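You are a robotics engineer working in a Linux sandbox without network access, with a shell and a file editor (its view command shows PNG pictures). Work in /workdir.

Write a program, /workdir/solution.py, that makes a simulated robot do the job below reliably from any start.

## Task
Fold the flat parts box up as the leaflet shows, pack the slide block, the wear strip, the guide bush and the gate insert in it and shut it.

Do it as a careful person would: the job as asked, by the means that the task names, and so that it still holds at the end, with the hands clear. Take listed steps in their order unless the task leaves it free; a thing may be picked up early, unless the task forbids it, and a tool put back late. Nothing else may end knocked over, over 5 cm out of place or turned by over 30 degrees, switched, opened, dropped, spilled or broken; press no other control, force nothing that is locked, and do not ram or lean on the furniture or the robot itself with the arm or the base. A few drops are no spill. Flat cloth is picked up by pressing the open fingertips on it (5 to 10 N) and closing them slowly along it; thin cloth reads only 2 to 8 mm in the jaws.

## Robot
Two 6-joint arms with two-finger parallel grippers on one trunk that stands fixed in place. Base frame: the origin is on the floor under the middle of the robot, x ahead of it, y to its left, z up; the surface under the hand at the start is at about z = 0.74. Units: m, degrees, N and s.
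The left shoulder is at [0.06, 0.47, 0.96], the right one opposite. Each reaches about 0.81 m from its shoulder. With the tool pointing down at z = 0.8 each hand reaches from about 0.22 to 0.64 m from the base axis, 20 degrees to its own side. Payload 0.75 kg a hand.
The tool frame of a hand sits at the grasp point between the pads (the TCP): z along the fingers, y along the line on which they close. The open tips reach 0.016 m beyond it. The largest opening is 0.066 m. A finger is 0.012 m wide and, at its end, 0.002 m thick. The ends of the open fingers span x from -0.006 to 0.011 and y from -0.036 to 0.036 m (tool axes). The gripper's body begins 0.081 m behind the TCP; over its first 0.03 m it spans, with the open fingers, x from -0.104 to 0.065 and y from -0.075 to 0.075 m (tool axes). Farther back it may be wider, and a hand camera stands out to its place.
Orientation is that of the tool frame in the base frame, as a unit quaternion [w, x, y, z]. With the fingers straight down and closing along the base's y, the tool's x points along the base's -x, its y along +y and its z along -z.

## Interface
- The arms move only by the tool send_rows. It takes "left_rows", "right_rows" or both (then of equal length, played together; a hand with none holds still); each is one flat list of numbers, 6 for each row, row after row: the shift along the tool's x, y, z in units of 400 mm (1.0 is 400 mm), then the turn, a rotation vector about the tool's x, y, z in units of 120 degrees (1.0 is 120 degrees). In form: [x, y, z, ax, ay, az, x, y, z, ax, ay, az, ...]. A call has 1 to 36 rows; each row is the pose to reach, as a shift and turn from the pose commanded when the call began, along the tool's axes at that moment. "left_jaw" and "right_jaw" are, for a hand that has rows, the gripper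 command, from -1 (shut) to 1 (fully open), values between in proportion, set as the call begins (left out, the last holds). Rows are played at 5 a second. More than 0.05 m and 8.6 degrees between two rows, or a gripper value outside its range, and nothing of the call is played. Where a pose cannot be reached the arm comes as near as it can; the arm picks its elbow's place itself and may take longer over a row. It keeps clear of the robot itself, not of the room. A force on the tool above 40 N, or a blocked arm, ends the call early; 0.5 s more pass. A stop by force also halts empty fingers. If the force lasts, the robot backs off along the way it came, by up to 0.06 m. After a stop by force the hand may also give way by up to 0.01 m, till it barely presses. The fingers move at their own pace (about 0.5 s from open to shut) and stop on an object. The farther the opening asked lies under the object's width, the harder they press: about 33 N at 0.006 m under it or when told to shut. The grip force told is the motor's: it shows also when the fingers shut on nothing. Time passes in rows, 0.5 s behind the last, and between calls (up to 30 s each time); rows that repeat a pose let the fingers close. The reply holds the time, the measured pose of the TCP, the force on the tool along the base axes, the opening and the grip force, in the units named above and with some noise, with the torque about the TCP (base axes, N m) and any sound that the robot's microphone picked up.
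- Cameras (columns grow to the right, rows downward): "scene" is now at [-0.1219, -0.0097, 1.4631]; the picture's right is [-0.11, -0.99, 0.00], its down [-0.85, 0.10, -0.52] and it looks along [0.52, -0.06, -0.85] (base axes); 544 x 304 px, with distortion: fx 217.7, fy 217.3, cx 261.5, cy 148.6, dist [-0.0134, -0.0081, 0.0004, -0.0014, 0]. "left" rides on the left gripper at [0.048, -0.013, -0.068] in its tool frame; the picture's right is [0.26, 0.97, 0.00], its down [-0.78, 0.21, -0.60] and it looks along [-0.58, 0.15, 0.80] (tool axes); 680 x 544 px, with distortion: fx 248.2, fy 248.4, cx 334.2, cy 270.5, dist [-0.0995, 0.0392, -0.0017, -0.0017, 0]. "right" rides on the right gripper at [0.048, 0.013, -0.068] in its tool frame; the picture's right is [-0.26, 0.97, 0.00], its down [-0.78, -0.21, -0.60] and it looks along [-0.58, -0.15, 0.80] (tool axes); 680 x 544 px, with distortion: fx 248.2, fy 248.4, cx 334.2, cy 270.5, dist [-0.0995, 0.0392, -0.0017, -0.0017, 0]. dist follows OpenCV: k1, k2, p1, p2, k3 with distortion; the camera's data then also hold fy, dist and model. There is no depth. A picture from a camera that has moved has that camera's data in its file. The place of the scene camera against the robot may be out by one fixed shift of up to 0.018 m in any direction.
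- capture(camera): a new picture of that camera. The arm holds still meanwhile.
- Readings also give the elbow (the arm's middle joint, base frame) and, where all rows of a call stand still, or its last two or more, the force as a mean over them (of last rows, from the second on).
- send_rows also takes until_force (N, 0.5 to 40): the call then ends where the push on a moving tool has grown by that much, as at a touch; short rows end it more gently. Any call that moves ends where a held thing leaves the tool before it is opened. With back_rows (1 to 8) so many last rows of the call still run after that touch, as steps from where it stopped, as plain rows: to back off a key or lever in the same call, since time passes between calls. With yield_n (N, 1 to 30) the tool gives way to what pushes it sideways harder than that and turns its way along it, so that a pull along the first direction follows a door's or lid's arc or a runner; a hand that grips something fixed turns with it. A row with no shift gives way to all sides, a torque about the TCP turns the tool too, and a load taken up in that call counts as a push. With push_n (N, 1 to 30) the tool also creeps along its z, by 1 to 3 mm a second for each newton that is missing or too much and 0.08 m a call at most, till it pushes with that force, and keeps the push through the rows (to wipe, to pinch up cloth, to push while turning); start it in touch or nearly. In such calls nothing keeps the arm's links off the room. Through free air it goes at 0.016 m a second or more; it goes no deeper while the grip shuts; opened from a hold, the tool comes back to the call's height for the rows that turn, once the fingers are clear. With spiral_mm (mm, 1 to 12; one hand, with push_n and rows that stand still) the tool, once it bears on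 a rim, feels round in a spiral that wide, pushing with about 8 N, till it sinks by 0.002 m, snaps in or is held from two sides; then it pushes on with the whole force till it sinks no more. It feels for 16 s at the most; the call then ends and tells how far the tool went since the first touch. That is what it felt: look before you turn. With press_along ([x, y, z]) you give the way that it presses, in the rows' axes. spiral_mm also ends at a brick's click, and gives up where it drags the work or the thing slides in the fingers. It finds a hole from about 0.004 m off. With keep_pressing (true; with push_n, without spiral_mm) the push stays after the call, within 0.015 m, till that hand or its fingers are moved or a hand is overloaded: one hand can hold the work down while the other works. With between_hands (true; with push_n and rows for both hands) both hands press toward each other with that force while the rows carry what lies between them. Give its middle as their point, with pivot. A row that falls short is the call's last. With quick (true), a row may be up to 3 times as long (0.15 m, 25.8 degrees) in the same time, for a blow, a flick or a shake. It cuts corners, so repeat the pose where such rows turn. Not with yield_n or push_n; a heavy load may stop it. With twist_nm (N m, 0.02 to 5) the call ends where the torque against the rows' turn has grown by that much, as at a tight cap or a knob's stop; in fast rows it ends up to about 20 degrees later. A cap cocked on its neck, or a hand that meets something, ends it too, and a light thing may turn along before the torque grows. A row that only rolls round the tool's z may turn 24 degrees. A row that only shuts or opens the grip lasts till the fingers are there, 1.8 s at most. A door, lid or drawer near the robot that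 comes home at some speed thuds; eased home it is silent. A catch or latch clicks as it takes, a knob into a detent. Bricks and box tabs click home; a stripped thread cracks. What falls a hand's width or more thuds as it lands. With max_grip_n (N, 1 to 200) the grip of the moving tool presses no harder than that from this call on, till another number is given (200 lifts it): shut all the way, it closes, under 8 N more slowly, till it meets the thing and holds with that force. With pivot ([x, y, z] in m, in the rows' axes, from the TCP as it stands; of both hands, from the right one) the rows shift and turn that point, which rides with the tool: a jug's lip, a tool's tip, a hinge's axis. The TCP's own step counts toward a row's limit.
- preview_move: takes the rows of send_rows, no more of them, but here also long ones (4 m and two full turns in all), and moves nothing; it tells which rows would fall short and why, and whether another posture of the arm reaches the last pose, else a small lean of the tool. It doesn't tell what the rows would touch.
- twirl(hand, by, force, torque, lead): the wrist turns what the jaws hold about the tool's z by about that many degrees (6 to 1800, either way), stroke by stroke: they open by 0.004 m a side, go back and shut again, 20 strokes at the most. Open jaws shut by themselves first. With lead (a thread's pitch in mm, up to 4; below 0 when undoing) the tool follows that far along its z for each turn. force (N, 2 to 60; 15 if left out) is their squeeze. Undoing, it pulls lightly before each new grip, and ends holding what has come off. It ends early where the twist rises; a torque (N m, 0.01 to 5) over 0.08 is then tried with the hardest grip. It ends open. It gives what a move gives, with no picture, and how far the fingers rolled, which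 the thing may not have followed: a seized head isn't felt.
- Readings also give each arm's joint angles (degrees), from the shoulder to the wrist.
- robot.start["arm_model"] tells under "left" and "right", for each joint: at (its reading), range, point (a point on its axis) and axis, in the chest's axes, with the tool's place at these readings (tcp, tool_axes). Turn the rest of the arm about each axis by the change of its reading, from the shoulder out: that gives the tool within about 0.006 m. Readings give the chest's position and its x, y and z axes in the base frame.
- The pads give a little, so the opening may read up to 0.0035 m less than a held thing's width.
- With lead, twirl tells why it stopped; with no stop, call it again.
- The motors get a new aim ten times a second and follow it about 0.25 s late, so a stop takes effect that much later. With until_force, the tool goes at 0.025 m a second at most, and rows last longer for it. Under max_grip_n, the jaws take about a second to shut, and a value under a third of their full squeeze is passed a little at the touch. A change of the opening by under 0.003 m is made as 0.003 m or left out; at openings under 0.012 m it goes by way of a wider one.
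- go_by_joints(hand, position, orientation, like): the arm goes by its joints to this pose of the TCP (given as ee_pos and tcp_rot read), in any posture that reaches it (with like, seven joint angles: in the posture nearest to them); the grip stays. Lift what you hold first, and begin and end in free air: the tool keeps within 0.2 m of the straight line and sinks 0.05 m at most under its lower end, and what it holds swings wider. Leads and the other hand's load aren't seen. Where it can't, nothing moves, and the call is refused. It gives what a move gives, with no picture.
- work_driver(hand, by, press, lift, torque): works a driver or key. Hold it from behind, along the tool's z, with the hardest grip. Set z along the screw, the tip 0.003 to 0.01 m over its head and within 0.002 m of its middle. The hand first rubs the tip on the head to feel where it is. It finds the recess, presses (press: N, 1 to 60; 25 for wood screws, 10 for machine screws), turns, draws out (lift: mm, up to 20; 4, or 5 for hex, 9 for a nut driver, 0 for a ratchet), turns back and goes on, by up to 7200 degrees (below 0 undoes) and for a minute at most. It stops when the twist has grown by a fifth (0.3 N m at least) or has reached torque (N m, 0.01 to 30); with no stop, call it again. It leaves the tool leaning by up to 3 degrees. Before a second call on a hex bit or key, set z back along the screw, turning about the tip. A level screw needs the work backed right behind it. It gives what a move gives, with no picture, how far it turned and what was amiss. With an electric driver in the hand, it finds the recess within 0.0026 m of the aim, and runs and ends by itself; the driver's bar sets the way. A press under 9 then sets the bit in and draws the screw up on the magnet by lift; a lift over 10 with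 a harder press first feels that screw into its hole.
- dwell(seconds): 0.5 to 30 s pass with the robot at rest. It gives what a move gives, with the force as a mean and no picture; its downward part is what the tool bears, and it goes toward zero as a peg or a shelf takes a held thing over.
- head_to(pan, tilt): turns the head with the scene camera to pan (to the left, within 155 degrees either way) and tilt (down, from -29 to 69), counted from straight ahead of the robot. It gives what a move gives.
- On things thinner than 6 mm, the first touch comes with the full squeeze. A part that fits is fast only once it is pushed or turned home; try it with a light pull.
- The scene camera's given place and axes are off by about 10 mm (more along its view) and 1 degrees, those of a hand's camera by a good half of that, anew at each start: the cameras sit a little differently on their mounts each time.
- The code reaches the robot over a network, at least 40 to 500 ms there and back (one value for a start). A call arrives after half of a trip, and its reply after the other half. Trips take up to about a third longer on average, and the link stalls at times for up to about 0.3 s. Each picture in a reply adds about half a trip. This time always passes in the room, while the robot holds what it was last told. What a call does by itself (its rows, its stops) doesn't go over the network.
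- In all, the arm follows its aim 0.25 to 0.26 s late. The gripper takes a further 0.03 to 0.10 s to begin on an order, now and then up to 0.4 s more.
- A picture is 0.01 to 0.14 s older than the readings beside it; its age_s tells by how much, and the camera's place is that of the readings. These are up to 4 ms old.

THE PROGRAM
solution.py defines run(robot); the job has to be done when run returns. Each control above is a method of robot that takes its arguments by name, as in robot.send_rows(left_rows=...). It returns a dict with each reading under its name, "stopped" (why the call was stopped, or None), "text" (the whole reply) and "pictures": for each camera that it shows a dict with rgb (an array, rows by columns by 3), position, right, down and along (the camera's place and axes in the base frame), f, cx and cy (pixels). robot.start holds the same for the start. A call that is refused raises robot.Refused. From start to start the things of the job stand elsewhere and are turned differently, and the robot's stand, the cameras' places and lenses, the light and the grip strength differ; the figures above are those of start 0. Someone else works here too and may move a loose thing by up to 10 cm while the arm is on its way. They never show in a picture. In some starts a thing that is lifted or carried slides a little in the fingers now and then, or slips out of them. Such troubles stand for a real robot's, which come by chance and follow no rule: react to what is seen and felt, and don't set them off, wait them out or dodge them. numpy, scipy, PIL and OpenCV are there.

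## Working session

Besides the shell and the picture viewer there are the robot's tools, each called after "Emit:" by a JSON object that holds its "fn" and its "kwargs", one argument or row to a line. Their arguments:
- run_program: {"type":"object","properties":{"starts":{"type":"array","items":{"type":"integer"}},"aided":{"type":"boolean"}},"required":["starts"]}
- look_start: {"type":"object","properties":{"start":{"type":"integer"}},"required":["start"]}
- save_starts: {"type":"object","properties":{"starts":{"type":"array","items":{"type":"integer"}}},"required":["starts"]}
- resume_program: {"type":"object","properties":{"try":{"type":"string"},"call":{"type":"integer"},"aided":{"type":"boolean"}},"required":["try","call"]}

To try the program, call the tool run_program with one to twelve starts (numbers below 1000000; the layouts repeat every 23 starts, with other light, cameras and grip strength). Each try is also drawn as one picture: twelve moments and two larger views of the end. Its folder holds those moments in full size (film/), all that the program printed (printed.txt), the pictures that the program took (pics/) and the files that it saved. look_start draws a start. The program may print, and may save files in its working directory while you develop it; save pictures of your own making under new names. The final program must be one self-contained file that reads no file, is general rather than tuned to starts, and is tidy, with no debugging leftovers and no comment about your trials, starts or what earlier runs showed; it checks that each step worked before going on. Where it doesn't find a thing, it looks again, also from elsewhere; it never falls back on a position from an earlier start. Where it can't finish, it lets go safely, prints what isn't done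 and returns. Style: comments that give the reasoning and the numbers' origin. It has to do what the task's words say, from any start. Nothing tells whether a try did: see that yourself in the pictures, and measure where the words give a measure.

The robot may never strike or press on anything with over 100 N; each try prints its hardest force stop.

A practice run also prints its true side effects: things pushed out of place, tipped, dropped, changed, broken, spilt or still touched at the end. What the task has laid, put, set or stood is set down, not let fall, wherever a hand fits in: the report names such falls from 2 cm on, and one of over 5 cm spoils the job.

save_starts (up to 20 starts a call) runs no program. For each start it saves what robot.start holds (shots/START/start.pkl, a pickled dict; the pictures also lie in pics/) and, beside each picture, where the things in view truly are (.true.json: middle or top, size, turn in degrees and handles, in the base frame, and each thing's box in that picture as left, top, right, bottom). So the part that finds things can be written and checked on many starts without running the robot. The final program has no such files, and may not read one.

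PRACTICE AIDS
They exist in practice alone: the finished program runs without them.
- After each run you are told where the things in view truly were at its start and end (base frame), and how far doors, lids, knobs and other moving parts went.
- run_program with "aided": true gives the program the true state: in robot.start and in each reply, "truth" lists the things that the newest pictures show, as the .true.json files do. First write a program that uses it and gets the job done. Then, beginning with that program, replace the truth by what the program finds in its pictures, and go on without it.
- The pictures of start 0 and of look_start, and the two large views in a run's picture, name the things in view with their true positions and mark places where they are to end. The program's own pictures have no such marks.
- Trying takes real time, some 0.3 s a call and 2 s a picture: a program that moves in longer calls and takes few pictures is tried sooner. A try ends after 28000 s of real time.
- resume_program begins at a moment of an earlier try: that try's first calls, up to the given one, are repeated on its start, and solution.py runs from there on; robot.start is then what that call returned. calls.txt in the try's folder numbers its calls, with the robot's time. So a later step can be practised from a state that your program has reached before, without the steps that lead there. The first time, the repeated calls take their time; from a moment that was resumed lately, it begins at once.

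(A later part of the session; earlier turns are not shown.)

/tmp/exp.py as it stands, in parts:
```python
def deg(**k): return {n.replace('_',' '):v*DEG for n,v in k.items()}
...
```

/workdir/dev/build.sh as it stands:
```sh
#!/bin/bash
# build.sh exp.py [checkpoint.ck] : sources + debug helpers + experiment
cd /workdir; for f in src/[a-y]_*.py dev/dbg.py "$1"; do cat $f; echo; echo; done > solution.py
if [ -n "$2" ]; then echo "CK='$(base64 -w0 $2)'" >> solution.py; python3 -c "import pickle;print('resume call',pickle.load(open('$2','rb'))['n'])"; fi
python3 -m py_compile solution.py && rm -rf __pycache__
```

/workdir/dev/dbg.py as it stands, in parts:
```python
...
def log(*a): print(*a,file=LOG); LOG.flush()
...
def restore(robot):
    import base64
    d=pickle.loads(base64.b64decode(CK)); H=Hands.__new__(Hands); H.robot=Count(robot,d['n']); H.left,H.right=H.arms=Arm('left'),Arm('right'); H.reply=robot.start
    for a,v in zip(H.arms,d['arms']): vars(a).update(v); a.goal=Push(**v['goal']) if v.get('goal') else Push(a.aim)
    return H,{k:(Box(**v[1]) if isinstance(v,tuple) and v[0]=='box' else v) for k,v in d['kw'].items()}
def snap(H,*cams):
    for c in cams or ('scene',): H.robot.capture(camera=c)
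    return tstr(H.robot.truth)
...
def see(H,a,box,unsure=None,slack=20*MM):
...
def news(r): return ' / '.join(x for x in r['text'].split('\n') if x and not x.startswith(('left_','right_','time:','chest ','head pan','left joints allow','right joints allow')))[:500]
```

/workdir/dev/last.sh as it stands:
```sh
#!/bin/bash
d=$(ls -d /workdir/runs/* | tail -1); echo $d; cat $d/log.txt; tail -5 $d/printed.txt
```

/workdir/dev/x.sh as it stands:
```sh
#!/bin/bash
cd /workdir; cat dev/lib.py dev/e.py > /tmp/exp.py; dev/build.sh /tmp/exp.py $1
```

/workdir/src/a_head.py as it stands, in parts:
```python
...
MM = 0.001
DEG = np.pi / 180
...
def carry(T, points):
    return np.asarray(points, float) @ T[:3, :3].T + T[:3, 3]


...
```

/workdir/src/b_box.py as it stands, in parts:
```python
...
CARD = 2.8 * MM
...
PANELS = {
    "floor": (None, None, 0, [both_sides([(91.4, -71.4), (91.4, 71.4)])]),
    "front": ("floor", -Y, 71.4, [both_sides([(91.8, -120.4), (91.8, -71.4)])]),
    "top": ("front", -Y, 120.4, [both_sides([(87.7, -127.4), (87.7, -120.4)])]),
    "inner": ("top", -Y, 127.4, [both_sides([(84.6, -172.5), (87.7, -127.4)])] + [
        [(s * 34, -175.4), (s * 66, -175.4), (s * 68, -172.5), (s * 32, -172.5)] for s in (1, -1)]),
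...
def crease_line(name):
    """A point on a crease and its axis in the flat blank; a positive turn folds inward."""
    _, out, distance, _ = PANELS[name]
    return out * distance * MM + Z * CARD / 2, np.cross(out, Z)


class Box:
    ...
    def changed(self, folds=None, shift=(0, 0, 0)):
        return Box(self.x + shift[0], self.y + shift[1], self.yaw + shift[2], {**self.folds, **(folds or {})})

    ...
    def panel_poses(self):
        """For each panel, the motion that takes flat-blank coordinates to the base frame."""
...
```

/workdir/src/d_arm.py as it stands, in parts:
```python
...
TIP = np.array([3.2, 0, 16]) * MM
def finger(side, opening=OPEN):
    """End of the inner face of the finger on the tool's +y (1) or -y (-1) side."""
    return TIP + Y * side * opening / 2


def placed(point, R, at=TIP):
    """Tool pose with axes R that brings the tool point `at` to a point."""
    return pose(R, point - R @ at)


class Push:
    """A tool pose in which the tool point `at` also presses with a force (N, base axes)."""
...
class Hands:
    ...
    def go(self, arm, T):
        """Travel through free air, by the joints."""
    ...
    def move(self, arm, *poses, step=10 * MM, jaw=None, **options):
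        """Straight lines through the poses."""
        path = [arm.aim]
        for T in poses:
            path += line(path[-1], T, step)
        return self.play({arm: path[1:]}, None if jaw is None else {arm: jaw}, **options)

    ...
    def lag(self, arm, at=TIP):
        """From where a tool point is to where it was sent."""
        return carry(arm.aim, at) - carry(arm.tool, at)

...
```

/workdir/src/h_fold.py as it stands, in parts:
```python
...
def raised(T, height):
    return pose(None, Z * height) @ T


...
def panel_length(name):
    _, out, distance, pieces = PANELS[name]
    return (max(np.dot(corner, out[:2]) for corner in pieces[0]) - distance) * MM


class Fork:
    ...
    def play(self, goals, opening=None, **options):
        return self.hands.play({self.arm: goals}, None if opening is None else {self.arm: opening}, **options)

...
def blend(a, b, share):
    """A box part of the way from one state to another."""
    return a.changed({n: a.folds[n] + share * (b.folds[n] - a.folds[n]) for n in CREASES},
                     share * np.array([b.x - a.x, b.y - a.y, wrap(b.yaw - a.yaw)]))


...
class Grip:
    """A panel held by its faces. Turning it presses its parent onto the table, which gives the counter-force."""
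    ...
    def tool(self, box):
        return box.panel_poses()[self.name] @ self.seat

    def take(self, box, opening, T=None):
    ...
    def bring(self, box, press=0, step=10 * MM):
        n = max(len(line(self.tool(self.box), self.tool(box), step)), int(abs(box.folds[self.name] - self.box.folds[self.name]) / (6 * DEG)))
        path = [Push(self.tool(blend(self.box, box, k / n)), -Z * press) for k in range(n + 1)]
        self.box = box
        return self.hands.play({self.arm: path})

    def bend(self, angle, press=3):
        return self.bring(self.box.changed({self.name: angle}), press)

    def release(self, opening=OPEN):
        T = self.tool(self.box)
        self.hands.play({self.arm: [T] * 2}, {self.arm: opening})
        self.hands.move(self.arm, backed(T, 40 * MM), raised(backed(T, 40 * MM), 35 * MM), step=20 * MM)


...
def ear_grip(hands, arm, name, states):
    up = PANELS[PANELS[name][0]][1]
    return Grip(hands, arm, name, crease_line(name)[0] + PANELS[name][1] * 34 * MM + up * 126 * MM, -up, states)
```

```bash
cd /workdir
grep -l -E "[RL]S=1[2-9][0-9]" runs/*/log.txt runs/*/printed.txt; grep -h -E "[RL]S=1[2-9][0-9]" runs/*/log.txt runs/*/printed.txt | cut -c1-200 | head -30; sed -n 1,109p dev/old_fold.py | grep -n -A28 "def press_over\|def fold_over\|def flatten" | head -60
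```

```text
runs/012_start0/log.txt
runs/022_start0/log.txt
runs/025_start0/log.txt
runs/027_start0/log.txt
runs/031_start0/log.txt
fold r cmd [65.3 -0.  31.6] got [67.2  1.4 36. ] F [ 6.1 -4.3  5.8] 8.0 t0 RS=128 LS=1 dq [-0.5 -0.8  0.5  0.   0.1  0.1] 55/46
fold r cmd [56.4  0.  21. ] got [59.1  0.7 27.1] F [12.3 -8.4 16.6] 7.0 t0 RS=143 LS=1 RFE=-17 dq [-0.7 -1.1  0.6 -0.5  0.4  0.7] 68/56
close A [70.1 -1.1  3.7] B [84.6 -2.1 14.6] w 18.2 g 0.0 [-1.4  0.2  6.3] [360 -149 741 y-95 t0] RS=124 LS=36
[361 -283 741 y-67 t0] RS=138 RBE=-3 RFE=-3 [-2.1  2.9 21.3] [ -2.3 -15.   -6.4]
[364 -281 741 y-67 t0] RS=137 RBE=-2 RFE=-2 [-1.5  3.5 21.9] [ -3.5 -17.9  -7.9]
[373 -291 741 y-64 t0] LS=140 LBE=-5 LFE=-5 RS=71 [-6.8 -7.5 18.9] [-7.   6.2 -3.4]
```

```bash
cd /workdir; grep -n -B6 -A8 "RS=143" runs/012_start0/log.txt | cut -c1-200; grep -n -B6 -A8 "RS=124" runs/022_start0/log.txt | cut -c1-200; cat dev/old_fold.py | sed -n 60,109p
```

```text
9-fold r cmd [91. -0. 41.] got [97.5  0.6 35.5] F [ 5.7 -0.  -7.7] 7.0 t1 RS=83 LS=1 dq [-1.1  0.9  0.2  0.   0.  -0.6] 37/30
10-  rel r cmd [123.8  -0.   23.9] got [120.5   4.7  28.4] F [-1.1  2.   3.5] 7.0 t0 RS=48 LS=1 dq [ 0.4 -0.7 -0.5  0.4 -0.1  0.2] 40/33
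11-fold r cmd [77.3  0.  38.6] got [79.4  1.2 41.3] F [ 5.5 -4.2  4.4] 8.0 t0 RS=110 LS=1 dq [-0.4 -0.6  0.4  0.1  0.2 -0.3] 45/38
12-  rel r cmd [123.8  -0.   23.9] got [119.4   3.3  27.8] F [0.2 1.5 3.7] 8.0 t0 RS=55 LS=1 dq [ 0.7 -0.5 -0.5  0.6 -0.1 -0.1] 49/41
13-fold r cmd [65.3 -0.  31.6] got [67.2  1.4 36. ] F [ 6.1 -4.3  5.8] 8.0 t0 RS=128 LS=1 dq [-0.5 -0.8  0.5  0.   0.1  0.1] 55/46
14-  rel r cmd [123.8  -0.   23.9] got [119.9   4.   27.6] F [-2.2  0.1  4.1] 8.0 t0 RS=68 LS=1 dq [ 0.4 -0.4 -0.5  0.6 -0.  -0. ] 61/51
15:fold r cmd [56.4  0.  21. ] got [59.1  0.7 27.1] F [12.3 -8.4 16.6] 7.0 t0 RS=143 LS=1 RFE=-17 dq [-0.7 -1.1  0.6 -0.5  0.4  0.7] 68/56
16-  rel r cmd [123.8  -0.   23.9] got [119.5   4.   28.6] F [-1.7  1.8  3.3] 7.0 t0 RS=77 LS=1 RFE=-8 dq [ 0.5 -0.6 -0.4  0.5 -0.1  0.1] 73/61
17-  later r cmd [150.  -0.  30.] got [146.6   1.6  28.7] F [ -1.7   5.6 -10.2] 7.0 t0 RS=77 LS=1 RFE=-8 dq [ 0.6  0.6 -0.6  0.7  0.  -0.2] 85/73
27-grip d=22.9 A [70.8 -0.7  2.7] B [130.   -0.2   0.7] w 59.2 g 8.8 [ 1.4  2.  19.6] [360 -149 741 y-95 t0] RS=35 LS=36
28-lift A [70.6 -1.1  3.4] B [111.6  -3.4  33.8] w 51.1 g 0.1 [ -3.1 -11.9  29.3] [360 -149 741 y-95 t0] RS=80 LS=36
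29-close A [70.5 -1.   3.2] B [103.7  -2.8  28.3] w 41.6 g 0.1 [ -5.  -16.6  32.1] [360 -149 741 y-95 t0] RS=94 LS=36
30-close A [70.4 -1.   3.2] B [99.  -2.6 24.9] w 36.0 g 0.1 [ -4.  -14.3  33.5] [360 -149 741 y-95 t0] RS=101 LS=36
31-close A [70.2 -0.9  3.1] B [94.  -2.4 20.9] w 29.7 g 0.0 [ -7.9 -17.2  35.2] [360 -149 741 y-95 t0] RS=109 LS=36
32-close A [69.8 -0.9  3. ] B [87.1 -1.9 16. ] w 21.7 g 0.1 [ -6.7 -17.5  35.1] [360 -149 741 y-95 t0] RS=119 LS=36
33:close A [70.1 -1.1  3.7] B [84.6 -2.1 14.6] w 18.2 g 0.0 [-1.4  0.2  6.3] [360 -149 741 y-95 t0] RS=124 LS=36
34-  seen [355.0 -138.0 y-94.4] RS=68 LS=31 fit 0.93 | true [361 -139 741 y-95 t0] RS=68 LS=35
            if not self.play(first + [self.goal(t, next_opening, press) for t in tilts], next_opening, max_grip_n=15):
                return False
        return True

    def leave(self):
        """Open the jaws with the pinning finger kept in place, so that the panel springs back unhindered."""
        arm = self.arm
        now = carry(arm.aim, finger(-self.side, arm.width))
        T = placed(now + Z * 2 * MM, arm.aim[:3, :3], finger(-self.side))
        self.hands.move(arm, T, step=12 * MM, jaw=OPEN, max_grip_n=200)
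        self.hands.move(arm, raised(T, 25 * MM) @ pose(None, -Z * 25 * MM), raised(self.goal(0, OPEN).T, HOVER), step=20 * MM)


def fold_panel(hands, arm, box, name, along, length, wanted):
    """Fold a flat panel till it rests at `wanted` or more; returns the box as then seen."""
    hands.go(arm, raised(Fork(hands, arm, box, name, along, 13 * MM).goal(0, OPEN).T, HOVER))
    for _ in range(8):
        hands.set_jaws(arm, OPEN)
        view = hands.look(arm)
        keep(hands, view, box)  #DBG
        box = follow([view], box, {name: (box.folds[name] - 6 * DEG, 110 * DEG)})
        log(name, 'seen', bstr(box), 'fit %.2f doubt %.1f' % (box.fit, box.doubt[name] / DEG), '| true', tstr(hands.robot.truth))  #DBG
        angle = box.folds[name]
        if angle >= wanted:
            return box
        reach = length * np.cos(angle) + CARD / 2 * np.sin(angle)
        room = OPEN - 3.5 * MM - reach
        if angle < 28 * DEG:
            fork = Fork(hands, arm, box, name, along, min(room, 20 * MM))
            span = fork.inset + reach
            (fork.land(18) and fork.prise(span, 10, 18, 36 * DEG) and fork.lower(36 * DEG, 10)
             and fork.prise(span - 2 * MM, 6, 13, 42 * DEG))
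        elif room < length + 2 * MM:
            fork = Fork(hands, arm, box, name, along, min(room, 24 * MM))
            span = fork.inset + reach
            shut = fork.inset * np.cos(44 * DEG) + CARD
            (fork.land(13) and fork.prise(span, 6, 13, 40 * DEG)
             and fork.trace([(40 * DEG, arm.width)] + [(44 * DEG, w) for w in np.linspace(arm.width, shut, 7)[1:]], 10))
        else:
            fork = Fork(hands, arm, box, name, along, min(room, length + 6 * MM))
            stations = [(fork.flat, OPEN)]
            for a in np.radians([80, 100, 120, 140, 160, 178]):
                tip = 22 * MM * np.array([np.cos(a), np.sin(a)]) + CARD / 2 * np.array([np.sin(a), -np.cos(a) - 1]) + [fork.inset, 0]
                stations.append((np.arctan2(tip[1], tip[0]), np.hypot(*tip)))
            fork.land(12) and fork.trace(stations, 12)
            hands.play({arm: [Push(arm.aim, -Z * 12, finger(fork.side, arm.width))] * 2})
            log('   pressed', snap(hands, arm.name))  #DBG
        log('   stop', hands.reply['stopped'], arm.force)  #DBG
        fork.leave()
    raise GiveUp(f"the {name} does not stay up")
```

```bash
cd /workdir; cat runs/027_start0/log.txt | cut -c1-200 | sed -n 1,40p; awk '/^def ear\(/,/^def run/' runs/031_start0/solution.py
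```

```text
ease 15.77367738418737
   grip width 8.8 [-7.4 -4.5 12.1] [-1.  -1.5 -1.6]
   tips at r=16.4 [343.1 -162.8 y-98.1] RS=61
[352 -146 741 y-98 t0] RS=36
[352 -146 741 y-98 t0] RS=84 [-9.4 -2.6 26.9]
[357 -269 741 y-65 t0] RS=82 [-12.6   4.3  28.1]
[364 -281 741 y-67 t0] RS=137 RBE=-2 RFE=-2 [-1.5  3.5 21.9] [ -3.5 -17.9  -7.9]
seen [359.5 -287.5 y-67.1] RS=72 fit 0.98 | true [366 -288 741 y-67 t0] RS=72
  ck 92
seen [358.6 -287.5 y-67.2] RS=74 fit 0.95 | true [366 -288 741 y-67 t0] RS=72
  ck 95
      landed A (-13.7 2.1) B (52.3 -0.1) w 66.1 g 0.1 [ 4.1  1.7 25.8] ('[366 -288 741 y-67 t0] RS=72', 99)
      squeezed (span 62.5) A (-13.5 2.3) B (49.0 0.3) w 62.6 g 9.6 [ 2.3  1.1 23.4] ('[366 -288 741 y-67 t0] RS=72', 101)
      tilted A (-13.7 3.1) B (31.8 33.2) w 54.6 g 0.2 [ 1.3  3.7 18.6] ('[366 -288 741 y-67 t0] RS=72', 103)
      landed A (-13.4 2.5) B (52.6 0.8) w 66.1 g 0.1 [-3.9 -6.4 15.6] ('[366 -288 741 y-67 t0] RS=72', 105)
      squeezed (span 60.5) A (-13.0 2.6) B (49.5 0.5) w 62.6 g 7.4 [ 4.6  4.3 16.4] ('[366 -288 741 y-67 t0] RS=72', 107)
      tilted A (-13.8 3.7) B (25.1 35.6) w 50.4 g 0.1 [3.8 5.2 9.9] ('[365 -288 741 y-67 t0] RS=72', 109)
   pump stop None [3.8 5.2 9.9]
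seen [357.4 -287.8 y-66.9] RS=75 fit 0.96 | true [365 -289 741 y-67 t0] RS=72
  ck 113
      landed A (-13.3 2.4) B (52.7 0.3) w 66.1 g 0.0 [ 3.1  0.8 28.3] ('[365 -289 741 y-67 t0] RS=72', 117)
      squeezed (span 62.5) A (-13.5 2.1) B (48.7 0.2) w 62.3 g 9.1 [ 2.   0.  26.2] ('[365 -289 741 y-67 t0] RS=72', 119)
      tilted A (-13.4 3.3) B (31.8 33.0) w 54.2 g 0.2 [ 1.6  4.7 17.8] ('[365 -288 741 y-67 t0] RS=72', 121)
      landed A (-13.6 2.7) B (52.5 1.0) w 66.1 g 0.1 [-4.7 -5.5 16. ] ('[364 -289 741 y-67 t0] RS=72', 123)
      squeezed (span 60.5) A (-13.4 2.6) B (49.1 0.3) w 62.6 g 6.4 [ 2.4  2.5 16. ] ('[364 -288 741 y-67 t0] RS=72', 125)
      tilted A (-13.3 3.7) B (25.4 35.9) w 50.4 g 0.1 [ 1.1  5.  11.8] ('[364 -288 741 y-67 t0] RS=72', 127)
   pump stop None [ 1.1  5.  11.8]
def ear(H,a,box,name,press):
    side=PANELS[name][0]; up=box.changed({side:90*DEG}); deep=up.changed({name:160*DEG})
    g=ear_grip(H,a,name,[up,blend(up,deep,.5),deep]); log(name,'ease',g.ease/DEG)
    H.go(a,raised(g.tool(up),.07)); box=see(H,a,box); 
    rest=box.folds[side]; up=box.changed({side:90*DEG})
    T=g.tool(up); T[:3,3]+=(carry(g.tool(box),TIP)-carry(T,TIP))*[1,1,0]/2
    g.take(up,44*MM,T); log(snap(H,'right'))
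    for ang in (90,160): g.bend(ang*DEG,press); log(snap(H,'right'),a.force,H.lag(a)/MM)
    g.bend(92*DEG,1); g.release(30*MM)
    return see(H,a,g.box.changed({side:rest}),{name:(30*DEG,110*DEG)})
def run(robot):
```

```bash
cd /workdir; cat >> dev/lib.py <<'EOF'
def ear(H,a,box,name,press,deepest=160,back=92):
    side=PANELS[name][0]; up=box.changed({side:90*DEG}); deep=up.changed({name:deepest*DEG})
    g=ear_grip(H,a,name,[up,blend(up,deep,.5),deep]); log(name,'ease',g.ease/DEG)
    H.go(a,raised(g.tool(up),.07)); box=see(H,a,box); 
    rest=box.folds[side]; up=box.changed({side:90*DEG})
    T=g.tool(up); T[:3,3]+=(carry(g.tool(box),TIP)-carry(T,TIP))*[1,1,0]/2
    g.take(up,44*MM,T)
    g.bend(deepest*DEG,press); log(snap(H,'right'),a.force,H.lag(a)/MM)
    g.bend(back*DEG,1); g.release(30*MM)
    return see(H,a,g.box.changed({side:rest,name:back*DEG}),{name:((back-25)*DEG,(back+15)*DEG)})
def press_over(H,a,box,name,along=0,steps=((145,6),(160,12),(170,18),(170,25))):
    point,axis=crease_line(name); out=PANELS[name][1]
    p=point+np.abs(axis)*along+out*(panel_length(name)-14*MM)
    S=[box.changed({name:t*DEG}) for t in (88,122)]
    g=Grip(H,a,name,p,-out,S); H.go(a,raised(g.tool(S[0]),.07)); box=see(H,a,box); S=[box.changed({name:t*DEG}) for t in (88,122)]
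    g.take(S[0],44*MM); g.bring(S[1],3)
    side=-1 if g.seat[2,1]>0 else 1     # the finger on the outer face
    def goal(t,tilt,w,f):
        R=g.tool(box.changed({name:(90+tilt)*DEG}))[:3,:3]; at=finger(side,w)
        return Push(placed(carry(box.changed({name:t*DEG}).panel_poses()[name],p-Z*CARD/2),R,at),-Z*f,at)
    H.play({a:[goal(t,32,2.8*MM,4) for t in (126,130)]+[goal(134,32,w*MM,5) for w in (14,14)]},{a:14*MM}); log('open',snap(H,'right'),a.force,news(H.reply))
    H.play({a:[goal(134,t,22*MM,5) for t in (26,20,14,8)]},{a:22*MM}); log('upright',snap(H,'right'),a.force)
    t0=134
    for t,f in steps:
        H.play({a:[goal(u,8,22*MM,f) for u in np.linspace(t0,t,4)[1:]]}); t0=t; log(t,f,snap(H,'right'),a.force,H.lag(a,finger(side,22*MM))/MM,news(H.reply))
    H.play({a:[goal(u,0,22*MM,0) for u in np.linspace(t0,95,7)]}); H.move(a,raised(a.aim,.07),step=20*MM)
    return see(H,a,box,{name:(60*DEG,100*DEG)})
EOF
cat > dev/e.py <<'EOF'
def run(robot):
    H,kw=restore(robot); box=kw['box']; a=H.right; l=H.left
    box=press_over(H,a,box,'right side')
    for n in ('right back ear','right front ear'): box=ear(H,a,box,n,2,-85,-40)
    box=press_over(H,a,box,'right side')
EOF
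dev/x.sh runs/027_start0/095.ck
```

```text
resume call 95
```

Emit:
{"fn": "resume_program", "kwargs": {
  "try": "027_start0",
  "call": 95,
  "aided": true
}}

```text
start 0: the program ran to its end; ended at 248 s after 79 calls; force stops 0; side effects: none; picture: runs/049_start0/film.png
truly, at the start (base frame, m): flat parts box middle [0.352, -0.146, 0.741], turned -98.0 degrees; slide block middle [0.473, 0.059, 0.761], turned 160.0 degrees; flat parts box inside top [0.354, -0.146, 0.743], turned -98.0 degrees; wear strip middle [0.417, 0.172, 0.76], turned 160.0 degrees; guide bush middle [0.387, 0.091, 0.761], turned 160.0 degrees; gate insert middle [0.503, 0.14, 0.76], turned 160.0 degrees; flat parts box right side middle [0.336, -0.261, 0.741], turned to 0.0 degrees (shut 90.0, open 0.0); flat parts box back wall middle [0.448, -0.159, 0.741], turned to -0.0 degrees (shut 90.0, open 0.0); flat parts box right back ear middle [0.431, -0.274, 0.741], turned to 0.0 degrees (shut 90.0, open 0.0); flat parts box front wall middle [0.257, -0.132, 0.741], turned to -0.0 degrees (shut 90.0, open 0.0); flat parts box right front ear middle [0.239, -0.247, 0.741], turned to -0.0 degrees (shut 90.0, open 0.0); grey kit board middle [0.449, 0.123, 0.746], turned 160.0 degrees; flat parts box wall top middle [0.23, -0.128, 0.741], turned to -0.0 degrees (shut 90.0, open 0.0); flat parts box left side middle [0.369, -0.031, 0.741], turned to 0.0 degrees (shut 90.0, open 0.0); flat parts box lid middle [0.538, -0.172, 0.741], turned to 0.0 degrees (shut 90.0, open 0.0); flat parts box right lid wing middle [0.526, -0.277, 0.741], turned to 0.0 degrees (shut 90.0, open 0.0)
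truly, at the end (base frame, m): flat parts box middle [0.349, -0.216, 0.744], turned -74.0 degrees; slide block middle [0.473, 0.059, 0.761], turned 160.0 degrees; flat parts box inside top [0.351, -0.215, 0.745], turned -74.0 degrees; wear strip middle [0.417, 0.172, 0.76], turned 160.0 degrees; guide bush middle [0.387, 0.091, 0.761], turned 160.0 degrees; gate insert middle [0.503, 0.14, 0.76], turned 160.0 degrees; flat parts box right side middle [0.376, -0.31, 0.769], turned to 74.7 degrees (shut 90.0, open 0.0); flat parts box right back ear middle [0.467, -0.3, 0.765], turned to -38.0 degrees (shut 90.0, open 0.0); flat parts box right front ear middle [0.293, -0.351, 0.765], turned to -35.4 degrees (shut 90.0, open 0.0); flat parts box back wall middle [0.441, -0.189, 0.744], turned to -0.0 degrees (shut 90.0, open 0.0); flat parts box front wall middle [0.257, -0.243, 0.744], turned to 0.0 degrees (shut 90.0, open 0.0); flat parts box wall top middle [0.23, -0.251, 0.744], turned to 0.0 degrees (shut 90.0, open 0.0); flat parts box right lid wing middle [0.561, -0.264, 0.746], turned to 0.0 degrees (shut 90.0, open 0.0); flat parts box inner wall middle [0.204, -0.259, 0.744], turned to 0.0 degrees (shut 90.0, open 0.0); flat parts box lid middle [0.529, -0.163, 0.744], turned to 0.0 degrees (shut 90.0, open 0.0); flat parts box left side middle [0.316, -0.104, 0.742], turned to 0.4 degrees (shut 90.0, open 0.0)
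truly, parts that move: flat parts box right side turns from 90 (shut) to 0 (open) degrees: 0 at the start, 0 to 137.4 on the way, 74.7 at the end; flat parts box back wall turns from 90 (shut) to 0 (open) degrees: -0 at the start, -0.4 to 3.6 on the way, -0 at the end; flat parts box right back ear turns from 90 (shut) to 0 (open) degrees: 0 at the start, -83.5 to 0.1 on the way, -38 at the end; flat parts box front wall turns from 90 (shut) to 0 (open) degrees: -0 at the start, -0.1 to 0.2 on the way, 0 at the end; flat parts box right front ear turns from 90 (shut) to 0 (open) degrees: -0 at the start, -84.2 to -0 on the way, -35.4 at the end; flat parts box wall top turns from 90 (shut) to 0 (open) degrees: -0 at the start, -0 to -0 on the way, 0 at the end; flat parts box left side turns from 90 (shut) to 0 (open) degrees: 0 at the start, 0 to 0.4 on the way, 0.4 at the end; flat parts box lid turns from 90 (shut) to 0 (open) degrees: 0 at the start, -0.1 to 0.4 on the way, 0 at the end
```

```bash
cd /workdir; dev/last.sh | cut -c1-250 | head -70
```

```text
/workdir/runs/049_start0
seen [360.0 -287.6 y-67.1] RS=73 fit 0.98 | true [366 -288 741 y-67 t0] RS=72
  ck 98
   grip width 2.1 [-1.3  1.6  8.3] [ 3.2 -5.8 -0.5]
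open [359 -263 741 y-71 t0] RS=105 [-4.9 -5.6  4.9] 
upright [357 -247 741 y-72 t0] RS=72 [ 8.2  4.1 -5.9]
145 6 [356 -244 741 y-72 t0] RS=73 [-2.9 -2.2  2.9] [4.6 1.1 3.4] 
160 12 [354 -238 741 y-73 t0] RS=74 [-0.4 -0.9  4.3] [6.7 0.5 5.9] 
170 18 [354 -237 741 y-73 t0] RS=74 [-2.  -2.8 19.7] [6.7 1.2 3.3] 
170 25 [354 -237 741 y-73 t0] RS=74 [-2.8 -4.5 28.2] [6.8 0.9 3.8] 
seen [350.7 -249.4 y-70.6] RS=65 fit 0.99 | true [357 -250 742 y-71 t0] RS=65
  ck 119
right back ear ease 36.28134946652203
seen [351.0 -249.0 y-70.6] RS=65 fit 0.99 | true [357 -250 742 y-71 t0] RS=65
  ck 122
   grip width 1.8 [-0.6  0.8  5.6] [ 2.2 -3.9  1.6]
[356 -247 742 y-72 t1] RBE=-84 RS=86 [10.   3.3 -3. ] [ 1.3 -0.2  1.4]
seen [350.7 -244.4 y-72.2] RS=65 RBE=-41 fit 0.58 | true [355 -247 742 y-72 t0] RBE=-39 RS=80
  CHEAT [350.0 -244.9 y-72.1] RS=80 RBE=-39 fit 0.81
  ck 134
right front ear ease 20.773305851103075
seen [348.7 -246.6 y-71.8] RS=81 RBE=-39 fit 0.92 | true [355 -247 742 y-72 t0] RS=80 RBE=-39
  ck 137
   grip width 1.8 [-0.5  0.   3.5] [1.5 2.4 1.9]
[355 -247 741 y-73 t0] RFE=-84 RS=90 RBE=-39 [-6.  -2.3  2.7] [1.9 1.6 2.3]
seen [348.0 -245.8 y-71.7] RS=81 RBE=-38 RFE=-42 fit 0.84 | true [356 -245 742 y-72 t0] RFE=-39 RS=80 RBE=-39
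  ck 149
seen [349.2 -244.7 y-71.4] RS=80 RBE=-38 RFE=-41 fit 0.88 | true [356 -245 742 y-72 t0] RS=80 RBE=-39 RFE=-39
  ck 152
   grip width 1.8 [0.6 0.  3.2] [ 0.9 -1.2  1.1]
open [348 -219 741 y-75 t0] RS=106 RBE=-39 RFE=-39 [-5.4 -5.7  4.6] 
upright [346 -205 742 y-75 t0] RS=80 RBE=-39 RFE=-39 [ 7.6  5.5 -5.6]
145 6 [346 -205 742 y-75 t0] RS=80 RBE=-39 RFE=-39 [-6.1 -4.1  4.1] [4.1 1.2 3.8] 
160 12 [345 -203 742 y-76 t0] RS=82 RFE=-40 RBE=-39 [-4.9 -3.7  4. ] [7.9 1.5 6.4] 
170 18 [346 -202 741 y-76 t0] RS=83 RFE=-40 RBE=-39 [-7.5 -6.9 22. ] [6.6 0.6 3.7] 
170 25 [346 -201 741 y-76 t0] RS=83 RFE=-40 RBE=-39 [-3.8 -5.  28.7] [6.5 0.4 4.1] 
seen [341.7 -223.8 y-71.4] RS=85 RBE=-38 RFE=-41 fit 0.54 | true [349 -216 744 y-74 t1] RS=75 RBE=-38 RFE=-35
  CHEAT [340.6 -214.6 y-73.5] RS=75 RBE=-38 RFE=-35 fit 0.70
  ck 174
```

```bash
cd /workdir; ls; wc -l src/* dev/*
```

```text
dev
pics
runs
shots
solution.py
src
start0
   82 src/a_head.py
  122 src/b_box.py
  108 src/c_view.py
  230 src/d_arm.py
  162 src/e_see.py
   73 src/f_survey.py
   73 src/g_follow.py
  173 src/h_fold.py
   41 dev/armfit.py
   39 dev/base0.py
    5 dev/build.sh
   78 dev/dbg.py
    5 dev/e.py
   28 dev/fit0.py
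   45 dev/kin.py
    2 dev/last.sh
    8 dev/layouts.py
  166 dev/lib.py
   15 dev/load.py
   15 dev/mont.py
  109 dev/old_fold.py
   14 dev/ortho.py
   14 dev/util0.py
    2 dev/x.sh
 1609 total
```

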